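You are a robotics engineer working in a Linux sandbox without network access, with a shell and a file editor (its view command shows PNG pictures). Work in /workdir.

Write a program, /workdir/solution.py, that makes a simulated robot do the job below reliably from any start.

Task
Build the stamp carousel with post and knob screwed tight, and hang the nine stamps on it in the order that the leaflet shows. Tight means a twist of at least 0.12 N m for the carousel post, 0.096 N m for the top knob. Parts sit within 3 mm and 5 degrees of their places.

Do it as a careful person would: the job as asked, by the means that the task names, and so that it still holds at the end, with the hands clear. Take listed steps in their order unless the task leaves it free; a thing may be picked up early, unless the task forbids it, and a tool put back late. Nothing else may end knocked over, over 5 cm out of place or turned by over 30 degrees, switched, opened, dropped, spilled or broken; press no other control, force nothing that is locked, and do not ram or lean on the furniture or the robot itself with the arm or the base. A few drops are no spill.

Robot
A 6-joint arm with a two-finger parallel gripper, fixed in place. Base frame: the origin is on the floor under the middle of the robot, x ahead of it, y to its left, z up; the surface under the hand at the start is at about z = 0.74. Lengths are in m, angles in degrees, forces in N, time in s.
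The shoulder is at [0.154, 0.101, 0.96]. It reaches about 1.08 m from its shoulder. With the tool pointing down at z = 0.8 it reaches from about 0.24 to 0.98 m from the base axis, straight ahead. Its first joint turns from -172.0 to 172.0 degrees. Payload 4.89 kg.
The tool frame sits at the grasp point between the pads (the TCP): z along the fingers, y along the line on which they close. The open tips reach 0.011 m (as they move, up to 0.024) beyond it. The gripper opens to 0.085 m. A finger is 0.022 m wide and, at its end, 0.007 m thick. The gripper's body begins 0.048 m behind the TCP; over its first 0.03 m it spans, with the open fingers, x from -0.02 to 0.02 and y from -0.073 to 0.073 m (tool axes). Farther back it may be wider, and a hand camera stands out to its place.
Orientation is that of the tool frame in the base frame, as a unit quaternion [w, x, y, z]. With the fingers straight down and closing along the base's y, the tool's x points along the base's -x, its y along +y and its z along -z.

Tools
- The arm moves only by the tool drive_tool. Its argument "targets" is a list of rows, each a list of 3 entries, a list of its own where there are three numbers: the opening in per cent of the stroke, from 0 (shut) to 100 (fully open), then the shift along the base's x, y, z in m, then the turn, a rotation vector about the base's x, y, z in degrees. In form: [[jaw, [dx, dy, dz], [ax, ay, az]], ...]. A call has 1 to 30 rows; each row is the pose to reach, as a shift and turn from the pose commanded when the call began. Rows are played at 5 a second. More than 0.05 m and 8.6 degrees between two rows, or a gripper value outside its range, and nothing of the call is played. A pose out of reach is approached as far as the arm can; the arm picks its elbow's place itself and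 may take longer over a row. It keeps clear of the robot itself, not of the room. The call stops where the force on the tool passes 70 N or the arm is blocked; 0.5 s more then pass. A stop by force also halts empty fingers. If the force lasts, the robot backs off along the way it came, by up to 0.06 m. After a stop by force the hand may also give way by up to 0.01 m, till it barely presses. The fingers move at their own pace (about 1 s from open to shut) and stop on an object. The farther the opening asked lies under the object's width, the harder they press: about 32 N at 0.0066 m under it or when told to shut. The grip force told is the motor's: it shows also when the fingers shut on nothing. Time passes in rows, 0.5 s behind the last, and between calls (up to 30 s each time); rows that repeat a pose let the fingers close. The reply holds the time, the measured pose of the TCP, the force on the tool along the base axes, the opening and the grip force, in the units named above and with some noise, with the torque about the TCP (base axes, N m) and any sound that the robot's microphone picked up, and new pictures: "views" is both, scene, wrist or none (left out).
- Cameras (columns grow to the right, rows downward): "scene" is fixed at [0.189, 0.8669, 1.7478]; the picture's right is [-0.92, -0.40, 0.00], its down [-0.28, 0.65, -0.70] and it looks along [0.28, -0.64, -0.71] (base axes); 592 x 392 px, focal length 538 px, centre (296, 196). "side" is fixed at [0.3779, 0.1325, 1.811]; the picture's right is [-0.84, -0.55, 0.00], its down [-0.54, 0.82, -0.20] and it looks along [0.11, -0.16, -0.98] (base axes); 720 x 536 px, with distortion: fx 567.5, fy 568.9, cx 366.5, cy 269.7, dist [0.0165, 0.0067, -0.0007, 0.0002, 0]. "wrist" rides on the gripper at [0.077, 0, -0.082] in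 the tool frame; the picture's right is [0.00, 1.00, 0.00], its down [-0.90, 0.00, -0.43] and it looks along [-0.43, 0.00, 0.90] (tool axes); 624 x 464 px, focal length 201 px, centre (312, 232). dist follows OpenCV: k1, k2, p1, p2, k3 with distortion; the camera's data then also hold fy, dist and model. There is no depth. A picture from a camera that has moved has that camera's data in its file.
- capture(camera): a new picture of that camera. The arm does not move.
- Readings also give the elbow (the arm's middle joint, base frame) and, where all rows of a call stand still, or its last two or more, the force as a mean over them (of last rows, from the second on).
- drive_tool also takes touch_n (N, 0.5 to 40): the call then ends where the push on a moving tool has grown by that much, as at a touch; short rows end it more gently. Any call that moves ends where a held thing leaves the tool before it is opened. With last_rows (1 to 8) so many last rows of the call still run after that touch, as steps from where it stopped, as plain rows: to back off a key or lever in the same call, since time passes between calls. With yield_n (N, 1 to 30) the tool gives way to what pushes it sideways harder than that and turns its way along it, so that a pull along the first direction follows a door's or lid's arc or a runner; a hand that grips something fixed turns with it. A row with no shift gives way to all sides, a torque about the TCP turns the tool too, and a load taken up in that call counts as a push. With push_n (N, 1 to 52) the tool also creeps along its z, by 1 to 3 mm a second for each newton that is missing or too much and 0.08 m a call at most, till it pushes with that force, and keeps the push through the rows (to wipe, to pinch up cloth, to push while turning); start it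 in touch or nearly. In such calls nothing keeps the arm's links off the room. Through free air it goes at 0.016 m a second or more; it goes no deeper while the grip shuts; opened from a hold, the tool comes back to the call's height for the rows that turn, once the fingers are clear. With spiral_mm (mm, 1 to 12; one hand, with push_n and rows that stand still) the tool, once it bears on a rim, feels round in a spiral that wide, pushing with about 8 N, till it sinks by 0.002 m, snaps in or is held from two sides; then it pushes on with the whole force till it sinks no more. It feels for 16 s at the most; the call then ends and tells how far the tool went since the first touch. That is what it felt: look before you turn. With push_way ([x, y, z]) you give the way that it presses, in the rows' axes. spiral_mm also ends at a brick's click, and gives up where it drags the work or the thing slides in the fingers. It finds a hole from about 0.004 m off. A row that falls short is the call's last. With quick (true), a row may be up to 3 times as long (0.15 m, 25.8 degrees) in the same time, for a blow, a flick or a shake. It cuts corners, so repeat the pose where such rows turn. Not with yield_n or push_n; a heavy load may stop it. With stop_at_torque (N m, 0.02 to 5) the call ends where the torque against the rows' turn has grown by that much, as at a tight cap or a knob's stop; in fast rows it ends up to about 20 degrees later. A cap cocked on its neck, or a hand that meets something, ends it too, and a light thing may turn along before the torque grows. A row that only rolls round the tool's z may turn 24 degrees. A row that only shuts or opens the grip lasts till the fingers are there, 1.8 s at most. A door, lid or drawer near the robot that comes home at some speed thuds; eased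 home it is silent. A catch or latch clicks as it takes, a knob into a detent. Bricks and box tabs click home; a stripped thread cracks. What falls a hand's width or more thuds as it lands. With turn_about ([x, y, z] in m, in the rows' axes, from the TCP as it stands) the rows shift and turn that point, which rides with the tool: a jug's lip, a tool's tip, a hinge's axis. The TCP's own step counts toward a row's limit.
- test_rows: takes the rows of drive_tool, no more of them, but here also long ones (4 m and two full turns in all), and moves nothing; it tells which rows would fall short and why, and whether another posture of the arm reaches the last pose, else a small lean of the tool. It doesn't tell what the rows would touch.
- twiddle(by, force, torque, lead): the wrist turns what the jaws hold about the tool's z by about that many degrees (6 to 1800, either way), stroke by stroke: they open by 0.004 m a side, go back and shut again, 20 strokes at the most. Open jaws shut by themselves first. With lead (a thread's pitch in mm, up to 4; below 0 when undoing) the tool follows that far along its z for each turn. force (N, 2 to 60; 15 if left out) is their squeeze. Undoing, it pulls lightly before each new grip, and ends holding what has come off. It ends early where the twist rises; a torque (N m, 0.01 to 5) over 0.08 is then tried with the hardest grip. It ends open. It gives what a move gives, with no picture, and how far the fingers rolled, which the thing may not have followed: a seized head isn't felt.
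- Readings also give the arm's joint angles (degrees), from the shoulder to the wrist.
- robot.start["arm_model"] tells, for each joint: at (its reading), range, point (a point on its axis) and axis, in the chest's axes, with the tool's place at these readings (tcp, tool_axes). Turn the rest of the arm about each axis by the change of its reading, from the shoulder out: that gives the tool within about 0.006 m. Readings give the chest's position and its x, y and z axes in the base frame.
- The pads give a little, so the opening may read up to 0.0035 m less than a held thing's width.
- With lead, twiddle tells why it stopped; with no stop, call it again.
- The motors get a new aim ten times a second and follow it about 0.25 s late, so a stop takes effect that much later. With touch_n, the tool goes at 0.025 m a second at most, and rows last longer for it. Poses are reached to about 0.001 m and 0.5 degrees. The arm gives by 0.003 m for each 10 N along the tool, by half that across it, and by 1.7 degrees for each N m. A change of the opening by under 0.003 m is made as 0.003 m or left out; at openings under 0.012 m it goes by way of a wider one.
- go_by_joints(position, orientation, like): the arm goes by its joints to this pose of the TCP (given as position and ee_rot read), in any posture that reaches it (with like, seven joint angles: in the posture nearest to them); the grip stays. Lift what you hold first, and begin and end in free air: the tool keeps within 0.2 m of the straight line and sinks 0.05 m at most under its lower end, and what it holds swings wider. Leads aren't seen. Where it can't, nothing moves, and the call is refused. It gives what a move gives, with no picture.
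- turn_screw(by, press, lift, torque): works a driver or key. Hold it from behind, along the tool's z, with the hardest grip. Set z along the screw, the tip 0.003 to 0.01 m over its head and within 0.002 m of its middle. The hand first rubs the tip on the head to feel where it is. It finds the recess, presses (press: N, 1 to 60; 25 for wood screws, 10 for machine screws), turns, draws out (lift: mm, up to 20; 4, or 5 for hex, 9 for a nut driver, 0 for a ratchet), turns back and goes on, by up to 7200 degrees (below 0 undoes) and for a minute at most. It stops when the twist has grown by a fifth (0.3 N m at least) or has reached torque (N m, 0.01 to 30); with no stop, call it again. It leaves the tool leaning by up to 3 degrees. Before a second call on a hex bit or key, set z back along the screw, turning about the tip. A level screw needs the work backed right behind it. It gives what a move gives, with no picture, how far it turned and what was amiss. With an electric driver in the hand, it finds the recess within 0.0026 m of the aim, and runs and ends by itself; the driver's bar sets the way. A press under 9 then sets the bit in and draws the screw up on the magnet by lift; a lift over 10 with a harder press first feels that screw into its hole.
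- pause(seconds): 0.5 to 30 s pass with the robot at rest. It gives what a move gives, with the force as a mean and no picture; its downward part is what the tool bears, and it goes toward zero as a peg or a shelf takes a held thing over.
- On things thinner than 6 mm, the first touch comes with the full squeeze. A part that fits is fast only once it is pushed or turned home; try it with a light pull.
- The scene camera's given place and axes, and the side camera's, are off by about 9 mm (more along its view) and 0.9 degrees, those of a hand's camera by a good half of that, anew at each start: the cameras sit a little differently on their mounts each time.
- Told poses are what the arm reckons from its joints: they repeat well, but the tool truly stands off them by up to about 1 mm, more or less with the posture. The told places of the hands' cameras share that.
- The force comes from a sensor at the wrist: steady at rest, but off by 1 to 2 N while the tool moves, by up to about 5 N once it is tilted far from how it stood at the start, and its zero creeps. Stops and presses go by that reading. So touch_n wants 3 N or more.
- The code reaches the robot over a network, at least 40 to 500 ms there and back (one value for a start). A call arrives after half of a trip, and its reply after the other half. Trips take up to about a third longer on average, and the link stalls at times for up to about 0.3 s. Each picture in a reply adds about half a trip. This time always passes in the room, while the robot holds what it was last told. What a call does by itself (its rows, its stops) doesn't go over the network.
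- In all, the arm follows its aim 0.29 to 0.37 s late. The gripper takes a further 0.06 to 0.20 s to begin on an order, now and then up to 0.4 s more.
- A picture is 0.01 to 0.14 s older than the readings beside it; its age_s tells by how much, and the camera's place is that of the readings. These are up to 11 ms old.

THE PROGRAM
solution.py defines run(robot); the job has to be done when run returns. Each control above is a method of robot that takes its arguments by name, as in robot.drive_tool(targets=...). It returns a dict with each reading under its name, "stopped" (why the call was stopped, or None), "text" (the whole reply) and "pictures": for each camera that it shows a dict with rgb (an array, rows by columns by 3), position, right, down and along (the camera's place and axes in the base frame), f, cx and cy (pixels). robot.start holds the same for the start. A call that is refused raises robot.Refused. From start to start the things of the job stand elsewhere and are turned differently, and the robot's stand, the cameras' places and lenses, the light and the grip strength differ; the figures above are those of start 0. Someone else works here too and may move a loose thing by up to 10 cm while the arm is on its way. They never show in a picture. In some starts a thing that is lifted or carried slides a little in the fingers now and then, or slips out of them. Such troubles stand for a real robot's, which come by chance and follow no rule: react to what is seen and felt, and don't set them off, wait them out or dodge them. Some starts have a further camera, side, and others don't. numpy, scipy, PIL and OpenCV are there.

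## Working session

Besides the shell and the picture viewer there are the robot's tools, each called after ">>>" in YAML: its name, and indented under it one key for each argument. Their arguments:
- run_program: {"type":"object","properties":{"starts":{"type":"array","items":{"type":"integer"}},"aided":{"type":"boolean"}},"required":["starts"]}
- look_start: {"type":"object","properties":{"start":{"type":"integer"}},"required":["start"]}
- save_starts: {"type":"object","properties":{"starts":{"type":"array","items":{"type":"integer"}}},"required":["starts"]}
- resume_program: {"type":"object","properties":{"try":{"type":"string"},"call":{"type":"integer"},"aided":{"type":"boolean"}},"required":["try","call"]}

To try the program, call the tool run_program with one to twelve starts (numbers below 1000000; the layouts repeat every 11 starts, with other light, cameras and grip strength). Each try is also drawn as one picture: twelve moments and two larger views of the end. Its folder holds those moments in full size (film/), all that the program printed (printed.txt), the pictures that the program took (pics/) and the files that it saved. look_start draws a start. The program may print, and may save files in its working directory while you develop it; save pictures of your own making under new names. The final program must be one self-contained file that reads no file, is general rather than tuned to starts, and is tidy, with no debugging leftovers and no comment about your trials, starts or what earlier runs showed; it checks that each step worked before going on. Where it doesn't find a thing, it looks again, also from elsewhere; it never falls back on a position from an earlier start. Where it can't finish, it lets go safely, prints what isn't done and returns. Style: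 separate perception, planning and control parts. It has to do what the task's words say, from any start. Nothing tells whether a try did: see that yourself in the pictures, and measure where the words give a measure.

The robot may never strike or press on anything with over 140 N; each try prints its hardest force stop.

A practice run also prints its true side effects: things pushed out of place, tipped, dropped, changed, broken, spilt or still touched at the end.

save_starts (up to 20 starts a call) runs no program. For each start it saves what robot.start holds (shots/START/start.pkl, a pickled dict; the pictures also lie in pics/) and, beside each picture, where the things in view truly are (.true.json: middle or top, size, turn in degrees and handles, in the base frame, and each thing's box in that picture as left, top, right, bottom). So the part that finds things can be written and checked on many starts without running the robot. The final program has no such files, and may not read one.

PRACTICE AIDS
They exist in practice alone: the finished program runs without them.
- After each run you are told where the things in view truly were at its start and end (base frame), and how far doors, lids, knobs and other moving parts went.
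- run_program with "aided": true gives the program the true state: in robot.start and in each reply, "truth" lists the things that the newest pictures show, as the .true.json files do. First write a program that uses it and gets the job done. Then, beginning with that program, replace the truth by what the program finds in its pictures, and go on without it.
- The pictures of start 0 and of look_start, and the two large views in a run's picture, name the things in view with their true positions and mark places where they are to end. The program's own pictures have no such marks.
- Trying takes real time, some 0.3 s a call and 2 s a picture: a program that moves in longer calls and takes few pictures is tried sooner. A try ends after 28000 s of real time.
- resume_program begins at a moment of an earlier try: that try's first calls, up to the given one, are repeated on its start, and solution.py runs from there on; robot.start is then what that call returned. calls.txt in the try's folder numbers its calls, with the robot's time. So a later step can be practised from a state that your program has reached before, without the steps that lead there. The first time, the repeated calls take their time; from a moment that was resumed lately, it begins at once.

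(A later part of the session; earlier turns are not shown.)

```bash
cd /workdir && for d in runs/02[1-5]_*; do echo "## $d"; grep -v "twist\|measure\|carousel\|drive_tool None\|turn large" $d/log.txt | cut -c1-175 | head -32; done
```

```text
## runs/021_start45
  87.2 c0 p0 RECOVER NoneType: None []
 111.8 c9 p4 LOOK_ROUND ['post']
 126.0 c14 p6  find orange stamp 6 1.64 [0.5982, 0.0673, 0.76] lean 91.5 ERR [0.2, 0.3, 1.0] tilt 92 yaw 163.0
 126.0 c14 p6  find post 6 1.43 [0.6046, -0.0273, 0.7648] lean 100.6 ERR [-1.4, 0.7, 1.8] tilt 99 yaw -133.0
 126.0 c14 p6 slow find 11.5
 126.0 c14 p6 == post
 147.6 c17 p7  find white stamp 1 1.11 [0.6361, -0.0501, 0.7799] lean 0.0 ERR [100.1, -195.1, -0.1] tilt 0 yaw 61.0
 147.6 c17 p7  follow post 7 True 1.55 [0.6046, -0.0278, 0.7648] lean 100.6 ERR [-1.4, 0.2, 1.8] tilt 99 yaw -133.0
 163.1 c19 p8  follow post 8 True 1.60 [0.6046, -0.0273, 0.7648] lean 100.6 ERR [-1.4, 0.7, 1.8] tilt 99 yaw -133.0
 190.6 c25 p8  took post [0.629, -0.045, 0.783, 143.625, -42.312]  off [-0.3, -0.0, 0.5] 0.0216 [2.6, -0.3, 1.7]
 190.6 c25 p8  set_down post 0
 199.8 c28 p9  grip post 0.82 d [3.6, 0.5, 0.5] th -3.2 w 0.0216 [0.5521, -0.0309, 0.9163] lean 3.2 ERR [-0.9, 0.1, -0.7] tilt 2 yaw -175.0
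 209.1 c31 p9    drive_tool post [0.5433, -0.0471, 0.8052] [-0.1, -3.7, 0.4] 0.0216 stopped in row 8: the force on the tool changed by as much a  [] 
 214.7 c34 p10  follow post 1 True 1.39 [0.5499, -0.0336, 0.8344] lean 0.0 ERR [-0.1, 0.4, -0.6] tilt 0 yaw -175.0
 220.8 c36 p11  find white stamp 1 1.43 [0.5373, 0.151, 0.7799] lean 180.0 ERR [1.3, 6.0, -0.1] tilt 0 yaw 61.0
 220.8 c36 p11  follow post 1 True 1.48 [0.5497, -0.0338, 0.8344] lean 0.0 ERR [-0.3, 0.2, -0.6] tilt 0 yaw -175.0
 233.4 c41 p11  took post [0.55, -0.034, 0.897, 60.0, 0.0]  off [0.2, -0.2, -0.3] 0.01 [0.0, -0.1, 0.1]
 239.9 c43 p12  grip post 0.92 d [1.6, 0.6, 1.1] th -1.0 w 0.0096 [0.6956, -0.0972, 0.8815] lean 1.2 ERR [-0.4, 0.8, -1.5] tilt 1 yaw 125.0
 247.5 c47 p12    drive_tool post [0.6976, -0.0987, 0.9243] [-0.4, -0.1, 0.6] 0.0096 stopped in row 6: the force on the tool changed by as much a  [] 
 247.5 c47 p12  seated [0.6, 0.2, -0.8] [0.698, -0.099, 0.924, 0.343, -0.343]
 300.6 c52 p12    twiddle None [0.6975, -0.0988, 0.9181] [-0.4, -0.3, -0.2] 0.0161  540.0 [] 
 345.2 c56 p12    twiddle None [0.6974, -0.0986, 0.919] [-0.5, -0.1, -0.3] 0.0161  540.0 [] 
 396.8 c59 p12    twiddle None [0.6971, -0.0989, 0.9197] [0.0, -0.3, 0.0] 0.0168 it turns too hard, or the strokes slip, at about 0.11 N m 403.0 [] 
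 440.3 c80 p13  tighten 0.28 [0.69, -0.097, 0.828, -8.669, 38.045]
 499.2 c101 p21 END
## runs/022_start48
 134.1 c0 p0 RECOVER NoneType: None []
 159.5 c10 p4 LOOK_ROUND ['post']
 171.9 c15 p6  find post 6 2.02 [0.7343, -0.0598, 0.7635] lean 98.6 ERR [0.3, -0.8, 2.5] tilt 97 yaw -148.0
 171.9 c15 p6 == post
 181.6 c17 p7  follow post 7 True 2.06 [0.7343, -0.0601, 0.7641] lean 98.6 ERR [0.3, -1.1, 3.1] tilt 97 yaw -148.0
 200.1 c23 p7  took post [0.715, -0.036, 0.781, -52.0, -41.313]  off [-0.5, 0.1, 0.1] 0.0215 [-0.6, -1.4, -0.2]
 200.1 c23 p7  set_down post 0
 208.6 c26 p8  grip post 0.97 d [1.2, -0.6, 0.0] th -3.0 w 0.0215 [0.685, -0.1088, 0.9185] lean 3.3 ERR [-1.0, -0.8, -1.5] tilt 2 yaw -23.0
 217.0 c29 p8    drive_tool post [0.6672, -0.1173, 0.8027] [0.8, 0.9, -0.1] 0.0215 stopped in row 9: the force on the tool changed by as much a  [] 
 221.9 c32 p9  follow post 1 True 1.62 [0.6803, -0.1115, 0.8347] lean 0.0 ERR [-0.7, -1.5, -0.3] tilt 0 yaw -23.0
 227.3 c34 p10  follow post 1 True 1.74 [0.6813, -0.1109, 0.8347] lean 0.0 ERR [0.3, -0.9, -0.3] tilt 0 yaw -23.0
 235.7 c37 p10  took post [0.681, -0.111, 0.898, 30.0, 0.0]  off [-0.2, -0.2, -0.2] 0.0099 [-0.9, 0.3, 0.9]
 241.1 c39 p11  grip post 0.88 d [1.9, -0.4, -0.5] th -0.9 w 0.0099 [0.6469, 0.0502, 0.8835] lean 1.0 ERR [-1.1, -0.8, 0.5] tilt 0 yaw -53.0
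 244.9 c41 p11    drive_tool post [0.6478, 0.0516, 0.9245] [-3.4, 0.8, 0.2] 0.0099 stopped in row 5: the force on the tool changed by as much a  [] 
 244.9 c41 p11  seated [-2.7, 0.4, 0.7] [0.648, 0.052, 0.924, -0.0, -1.031]
 299.1 c47 p11    twiddle None [0.6479, 0.052, 0.9186] [-0.4, -0.6, 0.6] 0.0158  540.0 [] 
 343.5 c51 p11    twiddle None [0.6476, 0.0518, 0.9186] [-0.4, -0.2, 0.3] 0.0158  540.0 [] 
 377.0 c55 p11    twiddle None [0.647, 0.0515, 0.9185] [0.0, 0.1, 0.5] 0.0155 it turns too hard, or the strokes slip, at about 0.14 N m 300.0 [] 
 407.8 c70 p12  tighten 0.23 [0.641, 0.051, 0.828, -0.288, 38.066]
 459.6 c91 p20 END
## runs/023_start52
  82.0 c0 p0 RECOVER NoneType: None []
 104.1 c9 p4 LOOK_ROUND ['post']
 116.9 c14 p6  find post 6 1.98 [0.837, -0.1725, 0.7565] lean 93.0 ERR [-1.0, 1.5, 1.5] tilt 93 yaw -151.0
 116.9 c14 p6 == post
 125.4 c16 p7  follow post 7 True 2.08 [0.837, -0.1722, 0.7566] lean 93.0 ERR [-1.0, 1.8, 1.6] tilt 93 yaw -151.0
 141.3 c21 p7  took post [0.814, -0.138, 0.773, -56.375, 0.0]  off [-0.1, -0.9, 0.5] 0.0216 [0.4, -0.5, 0.9]
 141.3 c21 p7  set_down post None
 151.9 c24 p7    drive_tool post [0.6258, -0.2483, 0.7748] [0.3, -0.8, 1.2] 0.0216 stopped in row 8: the force on the tool changed by as much a  [] 
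 156.8 c27 p8  follow post 1 True 1.91 [0.6472, -0.2841, 0.7555] lean 93.0 ERR [-0.8, 0.9, 0.5] tilt 93 yaw -154.0
 161.9 c29 p9  follow post 1 True 2.29 [0.6472, -0.2851, 0.7555] lean 93.0 ERR [-0.8, -0.1, 0.5] tilt 93 yaw -154.0
 173.2 c33 p9  took post [0.632, -0.26, 0.773, -59.25, -38.501]  off [-0.1, -0.4, 0.2] 0.0216 [-1.1, -1.1, 0.4]
 173.2 c33 p9  set_down post 0
 181.1 c36 p10  grip post 0.83 d [0.8, 0.3, 0.1] th -0.4 w 0.0216 [0.6316, -0.2827, 0.9183] lean 0.2 ERR [-0.4, 0.3, -0.7] tilt 0 yaw -63.0
 189.4 c39 p10    drive_tool post [0.6169, -0.2749, 0.8059] [0.3, -1.6, 0.4] 0.0216 stopped in row 9: the force on the tool changed by as much a  [] 
 194.4 c42 p11  follow post 1 True 1.61 [0.6303, -0.2832, 0.835] lean 0.0 ERR [-0.7, 0.8, -0.0] tilt 0 yaw -64.0
 199.7 c44 p12  follow post 1 True 1.27 [0.6298, -0.2829, 0.835] lean 0.0 ERR [-1.2, 1.1, -0.0] tilt 0 yaw -64.0
 208.1 c47 p12  took post [0.63, -0.283, 0.898, -30.0, 0.0]  off [-0.1, -0.1, 0.6] 0.0096 [0.3, -0.8, 0.4]
 214.1 c49 p13  grip post 0.95 d [0.1, -0.0, 1.1] th -0.3 w 0.0096 [0.7468, -0.0474, 0.8816] lean 0.3 ERR [-1.2, 0.6, -1.4] tilt 0 yaw -64.0
 219.4 c52 p13    drive_tool post [0.7462, -0.0479, 0.9258] [0.3, -0.6, 0.9] 0.0096 stopped in row 6: the force on the tool changed by as much a  [] 
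 219.4 c52 p13  seated [-0.1, -0.8, -0.8] [0.746, -0.048, 0.926, -30.128, -0.272]
 274.2 c58 p13    twiddle None [0.7476, -0.0482, 0.9178] [0.5, -0.5, 0.1] 0.016  540.0 [] 
 318.4 c62 p13    twiddle None [0.7471, -0.0483, 0.9176] [0.8, -0.6, -0.1] 0.016  540.0 [] 
 351.3 c66 p13    twiddle None [0.747, -0.0483, 0.9178] [0.4, -1.0, 0.4] 0.016 it turns too hard, or the strokes slip, at about 0.09 N m 310.0 [] 
 389.0 c85 p14  tighten 0.20 [0.739, -0.047, 0.828, -8.629, 38.145]
 442.6 c106 p22 END
## runs/024_start44
 586.4 c0 p0 RECOVER NoneType: None []
 614.8 c10 p4 LOOK_ROUND ['large disc']
 628.7 c15 p6  find large disc 6 1.44 [0.5569, 0.033, 0.8174] lean 49.9 spin 11.2 ERR [-0.1, -1.0, -1.6] tilt 52 yaw -103.0
 628.7 c15 p6 == large disc
 642.7 c18 p7  follow large disc 7 True 1.42 [0.557, 0.0331, 0.8175] lean 49.8 spin 11.4 ERR [0.0, -0.9, -1.5] tilt 52 yaw -103.0
 657.4 c23 p7  took large disc [0.547, 0.04, 0.835, 144.06, -24.916]  off [-0.8, 0.1, 0.1] 0.0288 [0.3, 1.0, 0.9]
 657.4 c23 p7  set_down large disc 0
 665.7 c26 p8  grip large disc 0.80 d [-0.8, 0.0, -0.2] th 1.5 w 0.0288 [0.646, 0.2022, 0.8409] lean 1.4 spin 4.7 ERR [-1.0, 0.2, -0.1] tilt 2 yaw -85.0
 674.6 c29 p8    drive_tool large disc [0.6515, 0.199, 0.7756] [-0.2, 0.0, -2.7] 0.0288 stopped in row 9: the force on the tool changed by as much a  [] 
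 680.1 c32 p9  follow large disc 1 True 1.70 [0.6466, 0.2018, 0.7552] lean 0.0 spin 4.2 ERR [-1.4, 0.8, -0.8] tilt 0 yaw -86.0
 685.4 c34 p10  follow large disc 1 True 1.92 [0.6473, 0.2017, 0.7552] lean 0.0 spin 4.2 ERR [-0.7, 0.7, -0.8] tilt 0 yaw -86.0
 697.6 c39 p10  took large disc [0.641, 0.205, 0.775, 150.0, -32.0]  off [-0.9, 0.1, 0.1] 0.0288 [-0.1, -0.6, 0.4]
 697.6 c39 p10 RECOVER <run_path>.Trouble: something is in the way ['mount_large_disc', 'slip_on', 'best_of']
 697.6 c39 p10  set_down large disc 0
 701.5 c41 p11  grip large disc 1.00 d [0.1, -0.0, -0.2] th 0.3 w 0.0288 [0.6468, 0.2017, 0.8406] lean 0.2 spin 4.6 ERR [-1.2, 0.7, -0.4] tilt 0 yaw -85.0
 710.3 c44 p11    drive_tool large disc [0.6406, 0.2061, 0.7754] [0.2, -1.3, -2.0] 0.0288 stopped in row 9: the force on the tool changed by as much a  [] 
 716.0 c47 p12  follow large disc 1 True 1.92 [0.6474, 0.2023, 0.7552] lean 0.0 spin 4.0 ERR [-0.6, 0.3, -0.8] tilt 0 yaw -86.0
 745.6 c57 p17  follow large disc 5 True 1.88 [0.6473, 0.2025, 0.7552] lean 0.0 spin 4.0 ERR [-0.7, 0.5, -0.8] tilt 0 yaw -86.0
 745.6 c57 p17 LOOK_ROUND []
 758.0 c61 p19 == large disc
 762.8 c63 p20  follow large disc 8 True 1.90 [0.6471, 0.2023, 0.7552] lean 0.0 spin 4.0 ERR [-0.9, 0.3, -0.8] tilt 0 yaw -86.0
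 770.9 c65 p20  took large disc [0.654, 0.202, 0.775, 0.0, -32.0]  off [-0.1, 0.2, 0.3] 0.0285 [0.3, -0.6, 0.6]
 770.9 c65 p20 RECOVER <run_path>.Trouble: something is in the way ['mount_large_disc', 'slip_on', 'best_of']
 770.9 c65 p20  set_down large disc 0
 774.8 c67 p21  grip large disc 1.00 d [0.7, 0.2, 0.2] th -0.0 w 0.0285 [0.6465, 0.2031, 0.8405] lean 0.3 spin 4.1 ERR [-1.5, 0.1, -0.5] tilt 1 yaw -86.0
 783.6 c70 p21    drive_tool large disc [0.655, 0.202, 0.776] [0.1, 0.1, -2.4] 0.0285 stopped in row 9: the force on the tool changed by as much a  [] 
 789.0 c73 p22  follow large disc 1 True 1.96 [0.6475, 0.2018, 0.7552] lean 0.0 spin 4.2 ERR [-1.5, -0.2, -0.8] tilt 0 yaw -86.0
 822.3 c84 p27  follow large disc 5 True 1.89 [0.648, 0.202, 0.7552] lean 0.0 spin 4.2 ERR [-1.0, 0.0, -0.8] tilt 0 yaw -86.0
 822.3 c84 p27 LOOK_ROUND []
 834.8 c88 p29 == large disc
 839.6 c90 p30  follow large disc 8 True 1.90 [0.6478, 0.2019, 0.7552] lean 0.0 spin 4.1 ERR [-1.2, -0.1, -0.8] tilt 0 yaw -86.0
 851.0 c94 p30  took large disc [0.655, 0.202, 0.775, 0.0, -32.0]  off [0.6, -0.5, 0.1] 0.0285 [0.6, 0.8, 0.5]
## runs/025_start47
 653.5 c0 p0 RECOVER NoneType: None []
 678.2 c9 p4 LOOK_ROUND ['orange stamp']
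 693.2 c14 p6  find orange stamp 6 1.56 [0.729, -0.1126, 0.7715] lean 66.8 ERR [1.0, 1.4, 2.5] tilt 72 yaw 44.0
 693.2 c14 p6 == orange stamp
 707.3 c16 p7  follow orange stamp 7 True 1.58 [0.729, -0.1125, 0.7704] lean 69.2 ERR [1.0, 1.5, 1.4] tilt 72 yaw 44.0
 726.6 c21 p7  took orange stamp [0.721, -0.142, 0.776, 75.348, 20.0] ROUGH off [0.4, -0.0, 0.4] 0.0273 [-1.1, -1.1, 3.1]
 726.6 c21 p7  set_down orange stamp None
 743.2 c25 p7    drive_tool orange stamp [0.769, 0.1402, 0.7768] [-1.4, -0.3, 2.1] 0.0273 stopped in row 9: the force on the tool changed by as much a  [] 
 748.7 c28 p8  follow orange stamp 1 False 1.10 [0.7498, 0.176, 0.7595] lean 91.8 ERR [-3.2, 7.0, 0.5] tilt 92 yaw 20.0
 753.8 c30 p9  follow orange stamp 1 False 1.48 [0.7534, 0.1696, 0.7595] lean 91.1 ERR [0.4, 0.6, 0.5] tilt 92 yaw 20.0
 762.3 c33 p10  follow orange stamp 2 True 1.62 [0.7534, 0.1698, 0.7596] lean 90.7 ERR [0.4, 0.8, 0.6] tilt 92 yaw 20.0
 768.8 c35 p11  follow orange stamp 3 True 1.57 [0.7534, 0.1698, 0.7598] lean 90.4 ERR [0.4, 0.8, 0.8] tilt 92 yaw 20.0
 780.0 c39 p11  took orange stamp [0.736, 0.2, 0.773, 120.208, -37.194]  off [-0.0, -0.5, -0.5] 0.0247 [2.5, -0.9, 1.4]
 780.0 c39 p11  set_down orange stamp 0
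 788.3 c42 p12  grip orange stamp 0.93 d [-0.5, -0.4, 1.1] th 0.9 w 0.0247 [0.738, 0.1978, 0.8658] lean 0.9 ERR [0.0, 1.8, -0.2] tilt 1 yaw 106.0
 797.2 c45 p12    drive_tool orange stamp [0.7457, 0.1835, 0.8142] [-3.1, -0.5, 2.3] 0.0247 stopped in row 9: the force on the tool changed by as much a  [] 
 802.6 c48 p13  follow orange stamp 1 True 1.65 [0.7389, 0.1951, 0.7809] lean 0.0 ERR [0.9, 0.1, 0.9] tilt 0 yaw 106.0
 808.4 c50 p14  follow orange stamp 1 True 1.79 [0.7389, 0.1957, 0.7809] lean 0.0 ERR [0.9, 0.7, 0.9] tilt 0 yaw 106.0
 816.6 c53 p14  took orange stamp [0.739, 0.196, 0.819, 120.0, -0.0]  off [-0.5, -0.3, -0.1] 0.0247 [-0.6, -0.9, 0.7]
 826.2 c56 p15  grip orange stamp 0.84 d [-0.6, -0.4, 0.2] th -0.0 w 0.0247 [0.7159, -0.1501, 0.8308] lean 0.3 ERR [0.9, 0.9, -0.2] tilt 1 yaw 58.0
 874.2 c74 p20 END
```

```bash
cd /workdir && wc -l src/*.py && cat src/a_model.py
```

```text
   277 src/a_model.py
   239 src/b_view.py
   555 src/c_find.py
   377 src/d_plan.py
   122 src/e_control.py
   585 src/f_job.py
  2155 total
"""Builds the stamp carousel and hangs the nine stamps on it, guided by the wrist camera.

The file has five parts: the model of parts and hand, perception, planning, control and the job.
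Lengths are in metres (drawings in millimetres), angles in degrees. A frame is a 4 x 4 matrix.
A hand pose is (x, y, z, yaw, pitch) of the TCP; at yaw 0 and pitch 0 the fingers point down and
the camera is on the robot's side, and a positive pitch lowers the camera's side.
"""
import contextlib
import functools
import itertools
from dataclasses import dataclass, replace

import cv2
import numpy as np
from scipy import ndimage
from scipy.spatial import cKDTree
from scipy.spatial.transform import Rotation

# ======================================================================================
# Model: frames, parts and the hand
# ======================================================================================

MM = 1e-3
UP = np.array([0.0, 0.0, 1.0])
TABLE_HEIGHT = 0.74
BOARD_THICKNESS = 6 * MM
STROKE = 85 * MM


class Trouble(Exception):
    """A step did not work out."""


@contextlib.contextmanager
def reporting(title):
    """Prints a trouble that ends the block, and goes on after it."""
    try:
        yield
    except Trouble as trouble:
        print(f"{title}: {trouble}.")


def length(vectors):
    return np.linalg.norm(vectors, axis=-1)


def unit(vectors):
    return vectors / np.maximum(length(vectors), 1e-12)[..., None]


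def wrap(angle, period=360.0):
    return (angle + period / 2) % period - period / 2


def heading(angle):
    angle = np.radians(angle)
    return np.stack([np.cos(angle), np.sin(angle), np.zeros_like(angle)], -1)


def bearing(vector):
    return np.degrees(np.arctan2(vector[..., 1], vector[..., 0]))


def frame(origin, yaw=0.0, lean=0.0, spin=0.0):
    """Frames whose z leans from the vertical towards `yaw`, then spun about that z."""
    origin = np.asarray(origin, float)
    shape = np.broadcast_shapes(origin.shape[:-1], np.shape(yaw), np.shape(lean), np.shape(spin))
    angles = np.stack([np.broadcast_to(a, shape) for a in (yaw, lean, spin)], -1).reshape(-1, 3)
    result = np.zeros(shape + (4, 4))
    result[..., :3, :3] = Rotation.from_euler("ZYZ", angles, degrees=True).as_matrix().reshape(shape + (3, 3))
    result[..., :3, 3] = origin
    result[..., 3, 3] = 1.0
    return result


def rigid(shift, rotation_vector):
    result = np.eye(4)
    result[:3, :3] = Rotation.from_rotvec(rotation_vector, degrees=True).as_matrix()
    result[:3, 3] = shift
    return result


def about(point, angle):
    """The motion that turns things about the vertical through a point."""
    return frame(point, angle) @ frame(-point)


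def hand_frame(hand):
    hand = np.asarray(hand, float)
    return frame(hand[..., :3], hand[..., 3], 180.0 - hand[..., 4])


def apply(frames, points):
    return points @ np.swapaxes(frames[..., :3, :3], -1, -2) + frames[..., None, :3, 3]


def invert(one_frame):
    return np.linalg.inv(one_frame)


def lean_of(one_frame):
    return np.degrees(np.arccos(np.clip(one_frame[2, 2], -1, 1)))


def is_lying(pose):
    return 30 < lean_of(pose) < 150


def ring(radius, height, count=36):
    return radius * heading(np.arange(count) * 360.0 / count) + height * UP


class Shape:
    """A turned part, drawn as (radius, height) from its bottom to its top.

    grips: (height on the axis, how far the finger tips may pass it, width there).
    rests: the leans at which it can rest on a table. perches: those at which it may lie on other things.
    painted: the heights that bear its colour.
    seams: (radius, height, up to what distance it shows) of the edges within the silhouette.
    """

    def __init__(self, profile, grips=(), rests=(0,), perches=(0, 12, 24, 60, 75, 90, 105, 120, 180), painted=(0, 999), seams=()):
        self.profile = np.array(profile, float) * MM
        self.grips = np.array(grips, float) * MM
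        self.rests, self.perches = rests, perches
        self.painted, self.seams = np.array(painted) * MM, np.array(seams) * MM
        self.radius, self.height = self.profile.max(0)
        self.ends = np.outer([0, self.height], UP)
        self.rings = np.array([ring(r, z) for r, z in self.profile])
        self.sections = [i for i in range(len(self.profile) - 1) if self.profile[i + 1, 1] > self.profile[i, 1]]
        self.skin = self._skin()

    def radius_at(self, height):
        return np.interp(height, self.profile[:, 1], self.profile[:, 0], left=0, right=0)

    def rest_height(self, lean):
        """Height of the part's bottom centre above the surface on which it rests."""
        lean = np.radians(lean)
        return np.max(self.profile[:, 0] * np.sin(lean) - self.profile[:, 1] * np.cos(lean))

    def distance(self, points):
        """Distance from the part of points given in its own frame."""
        radial, height = length(points[..., :2]), points[..., 2]
        nearest = np.full(radial.shape, np.inf)
        for i in self.sections:
            (r0, z0), (r1, z1) = self.profile[i:i + 2]
            out, over = radial - max(r0, r1), np.maximum(z0 - height, height - z1)
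            gap = np.hypot(np.maximum(out, 0), np.maximum(over, 0)) + np.minimum(np.maximum(out, over), 0)
            nearest = np.minimum(nearest, gap)
        return nearest

    def outline(self, eye):
        """Points of the silhouette seen from `eye`, and the directions that lead out of it."""
        corners = np.vstack([[0, 0], self.profile, [0, self.height]])
        runs = np.diff(corners, axis=0)
        normals = unit(runs[:, ::-1] * [1, -1])
        offsets = (normals * corners[:-1]).sum(1) - normals[:, 1] * eye[2]
        points, outward = [], []
        for start, run, normal, offset in zip(corners, runs, normals, offsets):
            reach = normal[0] * length(eye[:2])
            if reach > abs(offset):
                count = max(1, int(length(run) / (2.5 * MM)))
                stations = start + run * ((np.arange(count) + 0.5) / count)[:, None]
                for side in (-1, 1):
                    way = heading(bearing(eye) + side * np.degrees(np.arccos(offset / reach)))
                    points.append(stations[:, :1] * way + stations[:, 1:] * UP)
                    outward.append(np.tile(normal[0] * way + normal[1] * UP, (count, 1)))
        for i, (radius, height) in enumerate(self.profile):
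            if runs[i, 0] * runs[i + 1, 1] > runs[i, 1] * runs[i + 1, 0] + 1e-12:
                ways = ring(1.0, 0.0, int(np.clip(radius / (0.35 * MM), 16, 150)))
                facing = normals[i:i + 2, :1] * (ways @ eye) > offsets[i:i + 2, None]
                ways = ways[facing[0] != facing[1]]
                rim = radius * ways + height * UP
                across = unit(np.cross(np.cross(UP, ways), rim - eye))
                middle = normals[i] + normals[i + 1]
                points.append(rim)
                outward.append(across * np.sign((across * (middle[0] * ways + middle[1] * UP)).sum(1))[:, None])
        return np.vstack(points), np.vstack(outward)

    def inner_edges(self, eye):
        """Points of the seams that are seen from `eye`, and the directions across them."""
        rim = np.reshape([ring(r, z) for r, z, distance in self.seams if length(eye - z * UP) < distance], (-1, 3))
        rays = rim[:, None] + np.arange(2, 120, 2)[:, None] * MM * unit(eye - rim)[:, None]
        rim = rim[np.all(length(rays[..., :2]) > self.radius_at(rays[..., 2]), 1)]
        return rim, unit(np.cross(np.cross(UP, rim), rim - eye))

    def _skin(self):
        corners = np.vstack([[0, 0], self.profile, [0, self.height]])
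        rings = []
        for start, end in zip(corners, corners[1:]):
            for radius, height in np.linspace(start, end, 1 + int(length(end - start) / (18 * MM)), endpoint=False):
                rings.append(ring(radius, height, 1 + int(radius / (2 * MM))))
        return np.vstack(rings)


class Disc(Shape):
    """A plate with a hub and keyholes round its rim; the first keyhole lies along its x."""

    PLATE, KEYHOLE = 3 * MM, 7.5 * MM

    def __init__(self, radius, slots):
        super().__init__([(radius, 0), (radius, 3), (13.5, 3), (13.5, 20)], grips=[(19, 14.5, 27)],
                         perches=(0, 12, 24, 38, 52))
        self.slots = slots
        self.slot_pitch = 360.0 / slots
        self.slot_radius = self.radius - 15 * MM
        mouth = np.degrees(11 * MM / self.radius)
        rim = heading(np.linspace(mouth, self.slot_pitch - mouth, 20))
        hole = heading(np.linspace(60, 300, 13))
        sides = np.array([(along, side * 5.4, 0) for along in (7, 9, 11) for side in (-1, 1)]) * MM
        points = np.vstack([self.radius * rim, np.vstack([self.KEYHOLE * hole, sides]) + [self.slot_radius, 0, 0]])
        outward = np.vstack([rim, -hole, -unit(sides * [0, 1, 0])])
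        turns = frame(np.zeros(3), np.arange(slots) * self.slot_pitch)
        self.edges = apply(turns, points).reshape(-1, 3) + self.PLATE * UP, apply(turns, outward).reshape(-1, 3)

    def outline(self, eye):
        """The edges of the plate's upper face, which stand out more than its silhouette."""
        points, outward = self.edges
        across = unit(np.cross(np.cross(UP, outward), points - eye))
        return points, across * np.sign((across * outward).sum(1))[:, None]


class Edge:
    """A straight edge of the board along its frame's y, with the board on the side of -x."""

    sections = ()
    height = 0.0

    def __init__(self, half_length):
        self.points = np.outer(np.arange(0.02 - half_length, half_length - 0.02, 5 * MM), [0, 1, 0])

    def outline(self, eye):
        points = self.points if eye[0] < 0 else self.points[:0]
        return points, np.tile(unit(np.array([eye[2], 0, -eye[0]])), (len(points), 1))


FOOT = Shape([(60, 0), (60, 11), (50, 14), (40, 17), (30, 20), (4, 22), (4, 30)])
PEG = Shape([(4, 0), (4, 10)])
POST = Shape([(11, 0), (11, 60), (5, 60), (5, 170), (3, 170), (3, 178)],
             grips=[(151, 23, 10), (48, 9, 22)], rests=(0, 90), perches=(72, 80, 86, 92, 98), seams=[(11, 60, 300)])
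LARGE_DISC = Disc(85, 5)
SMALL_DISC = Disc(61, 4)
SPACER = Shape([(11.5, 0), (11.5, 70)], grips=[(54, 11.5, 24)], rests=(0, 90))
KNOB = Shape([(9, 0), (9, 9), (15, 13), (15, 22), (11.5, 26)], grips=[(17.5, 9, 30)], rests=(0, 66, 180),
             seams=[(11.5, 26, 140)])
STAMP = Shape([(13, 0), (14, 2.5), (14, 14), (12, 14), (4.5, 23), (4.5, 44), (12.5, 53), (12.5, 64), (8, 69)],
              grips=[(58.5, 9, 25)], rests=(0, 91.5, 180), painted=(14, 69), 
              seams=[(12, 14, 175), (12.5, 64, 140), (8, 69, 140)])


@dataclass(eq=False)
class Part:
    name: str
    shape: Shape
    colour: str
    pose: np.ndarray = None
    loose: bool = True

    @property
    def middle(self):
        return self.pose[:3, 3] + self.pose[:3, 2] * self.shape.height / 2


def finger_tip(opening):
    """How far the finger tips reach beyond the TCP."""
    return np.sqrt(57 ** 2 - (opening / MM / 2 - 5.3) ** 2) * MM - 33 * MM


def hand_blocks(opening):
    """Fingers and palm as blocks in the tool frame: 2 x 2 x 2 corners each."""
    tip, half = finger_tip(opening) / MM, opening / MM / 2
    levels = [(tip, half, half + 8, 11), (tip - 36, half, half + 14, 11), (tip - 38, half, half + 24, 19),
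              (-50, 0.6 * half, half + 36, 20), (-72, 0, 62 + half / 4, 20), (-100, 0, 45, 20)]
    blocks = [[[[(x, side * y, z) for x in (-wide, wide)] for y in (inner, outer)] for z, inner, outer, wide in pair]
              for side in (-1, 1) for pair in zip(levels, levels[1:])]
    blocks.append([[[(x, y, z) for x in (-wide, wide)] for y in (-30, 30)] for z, wide in ((-48, 20), (-85, 36))])
    return np.array(blocks, float) * MM
```

```bash
cd /workdir && cat src/d_plan.py
```

```text
# ======================================================================================
# Planning
# ======================================================================================

YAWS = np.arange(-210.0, 181.0, 15.0)
LEAST_GAP = 3 * MM
ROOMY_GAP = 14 * MM
CEILING = 0.34
CARRY_HEIGHT = 0.085
RELEASE = 18 * MM


class Reach:
    """The arm's kinematics in its working posture, from the model that the robot gives."""

    def __init__(self, start):
        model = start["arm_model"]
        points, side = np.array(model["point"]), np.array(model["axis"][1])
        self.shoulder = points[0] + start["chest position"]
        self.upper_arm, self.forearm = (length(np.cross(points[b] - points[a], side)) for a, b in ((1, 3), (3, 4)))
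        self.offset = (points[5] - points[0]) @ side
        self.wrist = length(np.cross(points[6] - points[5], model["axis"][6]))
        self.hand = (model["tcp"] - points[5]) @ model["axis"][6]
        self.limits = np.array(model["range"])[[0, 1, 3, 4, 5, 6]] + np.outer([10, 6, 14, 8, 0, 7], [1, -1])
        self.limits[4] = 25, 155

    def links(self, hands, slack=0.0):
        """Points along wrist and forearm for each hand pose, or None if one is out of reach.

        slack: how far the joints may go into the margin that is kept from their stops.
        """
        frames = hand_frame(hands)
        across, along = frames[:, :3, 0], frames[:, :3, 2]
        outer = frames[:, :3, 3] - self.hand * along - self.shoulder
        swing = bearing(outer) - np.degrees(np.arcsin(np.minimum(self.offset / length(outer[:, :2]), 1)))
        ahead, side = heading(swing), heading(swing + 90)
        back = unit(np.cross(side, along))
        inner = outer + self.wrist * back
        out, high = (inner * ahead).sum(1), inner[:, 2]
        bend = np.arccos(np.clip((out ** 2 + high ** 2 - self.upper_arm ** 2 - self.forearm ** 2)
                                 / (2 * self.upper_arm * self.forearm), -1, 1))
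        lift = np.arctan2(out, high) - np.arctan2(self.forearm * np.sin(bend), self.upper_arm + self.forearm * np.cos(bend))
        nod = lift + bend + np.arctan2((along * ahead).sum(1), -along[:, 2])
        roll = np.degrees(np.arctan2((np.cross(back, across) * along).sum(1), (back * across).sum(1)))
        roll = swing - hands[:, 3] + wrap(roll - swing + hands[:, 3])
        joints = np.stack([swing, *np.degrees([lift, bend, nod, np.arccos((side * along).sum(1))]), roll], 1)
        if np.any((joints < self.limits[:, 0] - slack) | (joints > self.limits[:, 1] + slack)):
            return None
        elbow = self.upper_arm * (np.sin(lift)[:, None] * ahead + np.cos(lift)[:, None] * UP)
        end = inner - self.offset * side
        return self.shoulder + np.stack([outer, inner, end, 0.7 * end + 0.3 * elbow], 1)

    def within(self, hand):
        """The hand pose, drawn towards the shoulder as far as it takes to reach it."""
        inwards = unit((self.shoulder - hand[:3]) * [1, 1, 0])
        for drawn in np.arange(0, 0.3, 0.02):
            if self.links(shifted(hand, drawn * inwards)[None]) is not None:
                return shifted(hand, drawn * inwards)
        return hand


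def all_blocks(opening):
    """The hand's blocks, with those of its camera and its plug."""
    boxes = [[[[(x, y, z) for x in xs] for y in ys] for z in zs]
             for xs, ys, zs in (((60, 100), (-14, 14), (-75, -115)), ((-55, -30), (-20, 20), (-83, -125)))]
    return np.vstack([hand_blocks(opening), np.array(boxes) * MM])


@functools.lru_cache(None)
def hand_points(opening):
    """Points over the hand and its camera in the tool frame, and the radius round each."""
    blends = [np.linspace([1, 0], [0, 1], count) for count in (4, 2, 3)]
    points = np.einsum("ai,bj,ck,nijkx->nabcx", *blends, all_blocks(opening))
    points = np.unique(points.reshape(-1, 3).round(4), axis=0)
    body = np.outer(np.arange(-0.09, -0.22, -0.025), UP)
    return np.vstack([points, body]), np.concatenate([np.zeros(len(points)), np.full(len(body), 0.04)])


def between(waypoints, step, turn):
    """Hand poses along straight lines through the waypoints, the first one left out."""
    poses = []
    for start, end in zip(waypoints, waypoints[1:]):
        change = end - start
        count = int(np.ceil(max(length(change[:3]) / step, length(change[3:]) / turn, 1)))
        poses.extend(np.linspace(start, end, count + 1)[1:])
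    return np.array(poses)


def shifted(hand, shift):
    return hand + np.append(shift, [0, 0])


def drawn_back(hand, floor):
    """The pose from which the hand comes in along its fingers, and to which it draws back."""
    along = hand_frame(hand)[:3, 2]
    return shifted(hand, -along * np.clip((hand[2] - floor - 0.115) / along[2], 0.075, 0.14))


def pitch_for(grip, lean):
    """The hand's pitch nearest to straight down that gives a held part that lean."""
    upright = 180 + np.degrees(np.arctan2(grip[0, 2], grip[2, 2]))
    return min(wrap(upright - lean), wrap(upright + lean), key=abs)


def holding(grip, origin, yaws):
    """For each yaw, the hand pose that holds a part upright with its bottom at `origin`."""
    hands = np.array([[0, 0, 0, yaw, pitch_for(grip, 0)] for yaw in yaws], float)
    hands[:, :3] = origin - (hand_frame(hands) @ grip)[:, :3, 3]
    return hands


def resting(load, spot, yaw, pitch):
    """The hand pose that rests the load with its middle over a spot."""
    hand = np.array([0, 0, 0, yaw, pitch], float)
    held = replace(load.part, pose=hand_frame(hand) @ load.grip)
    lowest = held.pose[2, 3] - held.shape.rest_height(lean_of(held.pose))
    return shifted(hand, spot - (*held.middle[:2], lowest))


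def centred(grip, height):
    """The grip once the pads have brought the part's axis midway between them."""
    lean = np.degrees(np.arctan2(grip[0, 2], grip[2, 2]))
    leaning = frame((grip[:3, 3] + height * grip[:3, 2]) * [1, 0, 1], 0, lean)
    return leaning @ frame(-height * UP, bearing(leaning[:3, :3].T @ grip[:3, 0]))


@dataclass
class Load:
    """A part in the hand: its frame in the tool's, and the opening that holds it.

    A rough hold serves only to move the part, which may turn as the fingers close.
    """
    part: Part
    grip: np.ndarray
    width: float
    rough: bool = False


@dataclass
class Grasp:
    """Where the hand takes a part, how wide it comes, and how high on the part it closes."""
    hand: np.ndarray
    opening: float
    height: float
    load: Load


class Planner:
    """Chooses grasps, set-down places and routes that keep clear of all that is known."""

    def __init__(self, reach, bench, parts):
        self.reach, self.bench, self.parts = reach, bench, parts

    @property
    def axis(self):
        return next(part for part in self.parts if part.shape is FOOT).pose[:3, 3]

    def gap(self, waypoints, opening, load=None, near=(), slack=0.0):
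        """The least room round the hand and its load on the way; below 0 if it cannot go there.

        The table and the parts in `near` may be come close to; the load may end or begin on them.
        """
        hands = np.vstack([waypoints[0], *between(waypoints, 15 * MM, 8)])
        links = self.reach.links(hands, slack)
        if links is None:
            return -np.inf
        frames = hand_frame(hands)
        points, radii = hand_points(round(opening, 3))
        points = np.concatenate([apply(frames, points), links], 1)
        radii = np.tile(np.append(radii, np.full(links.shape[1], 0.062)), len(hands))
        skin = load.part.shape.skin if load else np.zeros((0, 3))
        carried = apply(frames @ load.grip if load else frames, skin)
        wide = np.concatenate([points, carried[:, length(skin[:, :2]) > Disc.KEYHOLE]], 1)
        points, ends, carried = (array.reshape(-1, 3) for array in (points, carried[[0, -1]], carried))
        gaps = [np.min(self.bench.clearance(points) - radii) + 0.75 * ROOMY_GAP,
                np.min(self.bench.clearance(carried), initial=1.0) + ROOMY_GAP]
        for part in self.parts:
            if part.pose is None or (load and part is load.part):
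                continue
            allowance = 5 * MM if part in near else 0.0
            gaps.append(room(part, points, radii) + allowance)
            if not (allowance and room(part, ends) < LEAST_GAP):
                gaps.append(room(part, carried) + allowance)
            if isinstance(part.shape, Disc):
                gaps.append(room_past_rim(part, wide) + allowance)
            elif part.shape is POST:
                gaps.append(room_round_rod(part, frames, opening) + allowance)
        return min(gaps)

    def delivery_gap(self, waypoints, load, near=()):
        """The least room when the load is brought that way and let go, and the hand draws back."""
        leaving = [waypoints[-1], drawn_back(waypoints[-1], self.bench.height)]
        return min(self.gap(waypoints, load.width, load, near), self.gap(leaving, min(load.width + RELEASE, STROKE), near=near))

    def touching(self, part, pose):
        """The other parts that a part would touch at that pose."""
        skin = apply(pose, part.shape.skin)
        others = [other for other in self.parts if other.pose is not None and other is not part]
        return [other for other in others if room(other, skin) < 1.5 * LEAST_GAP]

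    def route(self, start, goal, opening, load=None, lowest=0.0):
        """Waypoints that rise, cross as low as is safe and come down on the goal."""
        floor, hang = self.bench.height, 0.03
        near = [part for part in self.parts if not part.loose]
        if load:
            near += self.touching(load.part, hand_frame(start) @ load.grip)
            hang = max(hand[2] - apply(hand_frame(hand) @ load.grip, load.part.shape.skin)[:, 2].min()
                       for hand in (start, goal))
        heights = floor + np.append(np.arange(max(CARRY_HEIGHT + hang, lowest), CEILING, 0.035), CEILING)
        sideways = unit(np.cross(goal[:3] - start[:3], UP))
        outwards = unit((start[:3] - self.axis) * [1, 1, 0])
        departures = [[start], [start, drawn_back(start, floor)]]
        departures += [[start] + [shifted(start, 6 * MM * UP + share * out * outwards) for share in (0, 1)]
                       for out in (0.06, 0.12)]
        departures.append([start, shifted(start * [1, 1, 1, 0.9, 0.5], 0.06 * UP)])

        def gap_near(way):
            return self.gap(way, opening, load, near, slack=4.0)

        cramped = min(gap_near([start, start]) - 0.5 * MM, 0)
        best, best_gap = None, LEAST_GAP
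        for departure in departures:
            for height in heights:
                first, last = (self.reach.within(shifted(hand, max(height - hand[2], 0) * UP))
                               for hand in (departure[-1], goal))
                if gap_near(departure + [first]) < cramped or gap_near([last, goal]) < 0:
                    continue
                detours = [[shifted((first + last) / 2, side * sideways)] for side in (0.07, -0.07, 0.15, -0.15)]
                for via in [[]] + detours:
                    gap = self.gap([first, *via, last], opening, load, slack=2.0)
                    if gap > best_gap:
                        best, best_gap = departure[1:] + [first, *via, last, goal], gap
                    if gap > ROOMY_GAP:
                        return best
            if best:
                return best
        raise Trouble("there is no free way for the hand")

    def grasps(self, part, pitches, handy_yaws, rough=False):
        """The free ways to take a part, the better ones first. On a standing part, pitches count from its axis."""
        shape, lean, toward = part.shape, lean_of(part.pose), bearing(part.pose[:3, 2])
        near, lying = [part, *self.touching(part, part.pose)], is_lying(part.pose)
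        upward = part.pose[:3, 2] if isinstance(shape, Disc) else UP
        floor = part.pose[:3, 3] + (Disc.PLATE if isinstance(shape, Disc) else -shape.rest_height(lean)) * upward
        yaws = toward + np.arange(-360, 361, 180) if 8 < lean < 172 else YAWS
        holds = rough_holds(shape, lying) if rough else [(*shape.grips[-1 if lying else 0], 0)]
        options = []
        for (height, bite, width, skew), pitch, yaw in itertools.product(holds, pitches, yaws):
            point = part.pose[:3, 3] + height * part.pose[:3, 2]
            hand = np.array([*point, yaw + skew, pitch - (lean < 30) * lean * np.cos(np.radians(yaw - toward))])
            across, closing, along = hand_frame(hand)[:3, :3].T
            if -along @ upward < 0.25:
                continue
            under_fingers = self.bench.surface(point + np.outer([-1, 1], (width / 2 + 15 * MM) * closing)).max()
            depth = min((point - floor) @ upward, max(point[2] - under_fingers, 8 * MM)) - 1.5 * MM
            bite = min(bite, (depth - 11 * MM * abs(across @ upward)) / (-along @ upward))
            hand = shifted(hand, (bite - finger_tip(width)) * along)
            load = Load(part, invert(hand_frame(hand)) @ part.pose, width, rough)
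            for spare in (22 * MM, 12 * MM):
                opening = min(width + spare, STROKE)
                gap = self.gap([drawn_back(hand, self.bench.height), hand], opening, near=near)
                if gap > LEAST_GAP:
                    awkward = np.abs(hand[3] - np.array(handy_yaws)).sum() / 120 + abs(pitch) / 15 + min(abs(skew), 20) / 10
                    cost = awkward + 30 * abs(height - 0.4 * shape.height) - 400 * min(gap, ROOMY_GAP) - 100 * spare
                    options.append((cost, Grasp(hand, opening, height, load)))
                if gap > ROOMY_GAP / 2 or gap == -np.inf:
                    break
        return [grasp for _, grasp in sorted(options, key=lambda option: option[0])]

    def raising_grasps(self, part, handy_yaw):
        """The free ways to take a lying part so that a tilt of the hand stands it up."""
        half = lean_of(part.pose) / 2
        grasps = self.grasps(part, (-half, half, 8 - half, half - 8), [handy_yaw])
        grasps = [grasp for grasp in grasps if abs(pitch_for(grasp.load.grip, 0)) < 60]
        return sorted(grasps, key=lambda grasp: grasp.hand[4] > 0)

    def set_down(self, load, hand, lean):
        """A spot in the open and a hand pose that set the load down fit to be taken again, or None.

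        With a lean of None the load is set down as it is held.
        """
        shape, pitch = load.part.shape, hand[4] if lean is None else pitch_for(load.grip, lean)
        if abs(pitch) > 75:
            return None
        held = hand_frame([0, 0, 0, 0, pitch]) @ load.grip
        extent = shape.radius + length(held[:2, 2]) * min(shape.height / 2, 0.035)
        spots = self.bench.places(15 * MM)
        spots = spots[(self.bench.inset(spots) > extent + 5 * MM) & (length(spots - self.axis) > 0.15 + extent / 2)]
        others = [part for part in self.parts if part.pose is not None and part is not load.part]
        space = np.min([part.shape.distance(apply(invert(part.pose), spots + 0.01 * UP)) for part in others], 0) - extent
        far = np.maximum(spots[:, 0] - self.axis[0] - 0.05, 0) + np.maximum(length(spots[:, :2]) - 0.78, 0)
        costs = length(spots - hand[:3]) - 8 * np.minimum(space, 0.05) + 3 * far
        yaws = sorted(YAWS[::2], key=lambda yaw: abs(yaw - hand[3]))
        best, best_cost = None, np.inf
        for index, yaw in itertools.product([i for i in np.argsort(costs) if space[i] > 8 * MM][:120:3], yaws):
            cost = costs[index] + abs(yaw - hand[3]) / 2000
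            if cost - 20 * ROOMY_GAP >= best_cost:
                continue
            placed = resting(load, spots[index], yaw, pitch)
            laid = replace(load.part, pose=hand_frame(placed) @ load.grip)
            gap = self.delivery_gap([shifted(placed, CARRY_HEIGHT * UP), placed], load)
            cost -= 20 * min(gap, ROOMY_GAP)
            if gap > 2 * LEAST_GAP and cost < best_cost and self.bench.inset(apply(laid.pose, shape.ends)).min() > 0:
                if not is_lying(laid.pose) or self.without(load.part).raising_grasps(laid, yaw):
                    best, best_cost = (spots[index], placed), cost
        return best

    def without(self, part):
        return Planner(self.reach, self.bench, [other for other in self.parts if other is not part])

    def restaging(self, part, hand):
        """A grasp and a lean to set the part down at: upright if it can be, else a step towards it."""
        def grasps(*pitches, rough=False):
            return self.grasps(part, pitches, [hand[3]], rough)

        def options():
            if lean_of(part.pose) > 150:
                yield grasps(-45, 45), 90
            elif is_lying(part.pose):
                yield self.raising_grasps(part, hand[3]), 0
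                yield grasps(0, -15, 15), None
            else:
                for pitches in ((0,), (-20, 20), (-35, 35), (-55, -70)):
                    yield grasps(*pitches), 0
            if not isinstance(part.shape, Disc):
                for pitches in ((0, -20, 20), (-35, 35, -48), (-60, -72)):
                    yield grasps(*pitches, rough=True), None

        for free, lean in options():
            for grasp in free[:3]:
                plan = self.set_down(grasp.load, grasp.hand, lean)
                with contextlib.suppress(Trouble):
                    if plan and self.route(grasp.hand, shifted(plan[1], CARRY_HEIGHT * UP), grasp.load.width, grasp.load):
                        return grasp, lean
        raise Trouble("there is no room to take it")


def rough_holds(shape, lying):
    """(height, bite, width, turn of the hand off the part's axis) of all holds that can move a part."""
    heights, skews = np.array([0.12, 0.5, 0.88]) * shape.height, (0, -20, 20) if lying else (0,)
    holds = [(height, 7 * MM, 2 * shape.radius_at(height), skew) for height in heights for skew in skews]
    if lying and shape in (STAMP, SPACER):
        holds += [(shape.height / 2, 7 * MM, shape.height + 2 * MM, skew) for skew in (75, 90, 105)]
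    return holds


def best_of(ways, gaps, costs):
    """Of several ways, the one that is free and costs least."""
    gaps = np.array(gaps)
    if gaps.max() < LEAST_GAP:
        raise Trouble("something is in the way")
    return ways[np.argmin(np.where(gaps >= LEAST_GAP, costs - 300 * np.clip(gaps, 0, ROOMY_GAP), np.inf))]


def room(part, points, radii=0.0):
    """The least distance between a part and a set of points or balls."""
    radii = np.broadcast_to(radii, len(points))
    close = length(points - part.middle) < part.shape.radius + part.shape.height / 2 + radii + 2 * ROOMY_GAP
    return np.min(part.shape.distance(apply(invert(part.pose), points[close])) - radii[close], initial=2 * ROOMY_GAP)


def room_past_rim(disc, tracks):
    """How far outside a disc's rim points pass its level; the plate is too thin to be caught by distances."""
    local = apply(invert(disc.pose), tracks) + 3 * MM * UP
    passing = local[:-1, :, 2] * local[1:, :, 2] < 0
    before, after = local[:-1][passing], local[1:][passing]
    level = before + (after - before) * before[:, 2:] / (before - after)[:, 2:]
    return np.min(length(level) - disc.shape.radius, initial=2 * ROOMY_GAP)


def room_round_rod(post, frames, opening):
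    """The least distance between the hand's blocks and the post's rod, which would slip between its points."""
    rod = apply(invert(frames) @ post.pose, np.outer(np.linspace(0.06, POST.height - 4 * MM, 12), UP))[:, :, None]
    corners = all_blocks(opening).reshape(-1, 8, 3)
    return length(rod - np.clip(rod, corners.min(1), corners.max(1))).min() - 5.5 * MM
```

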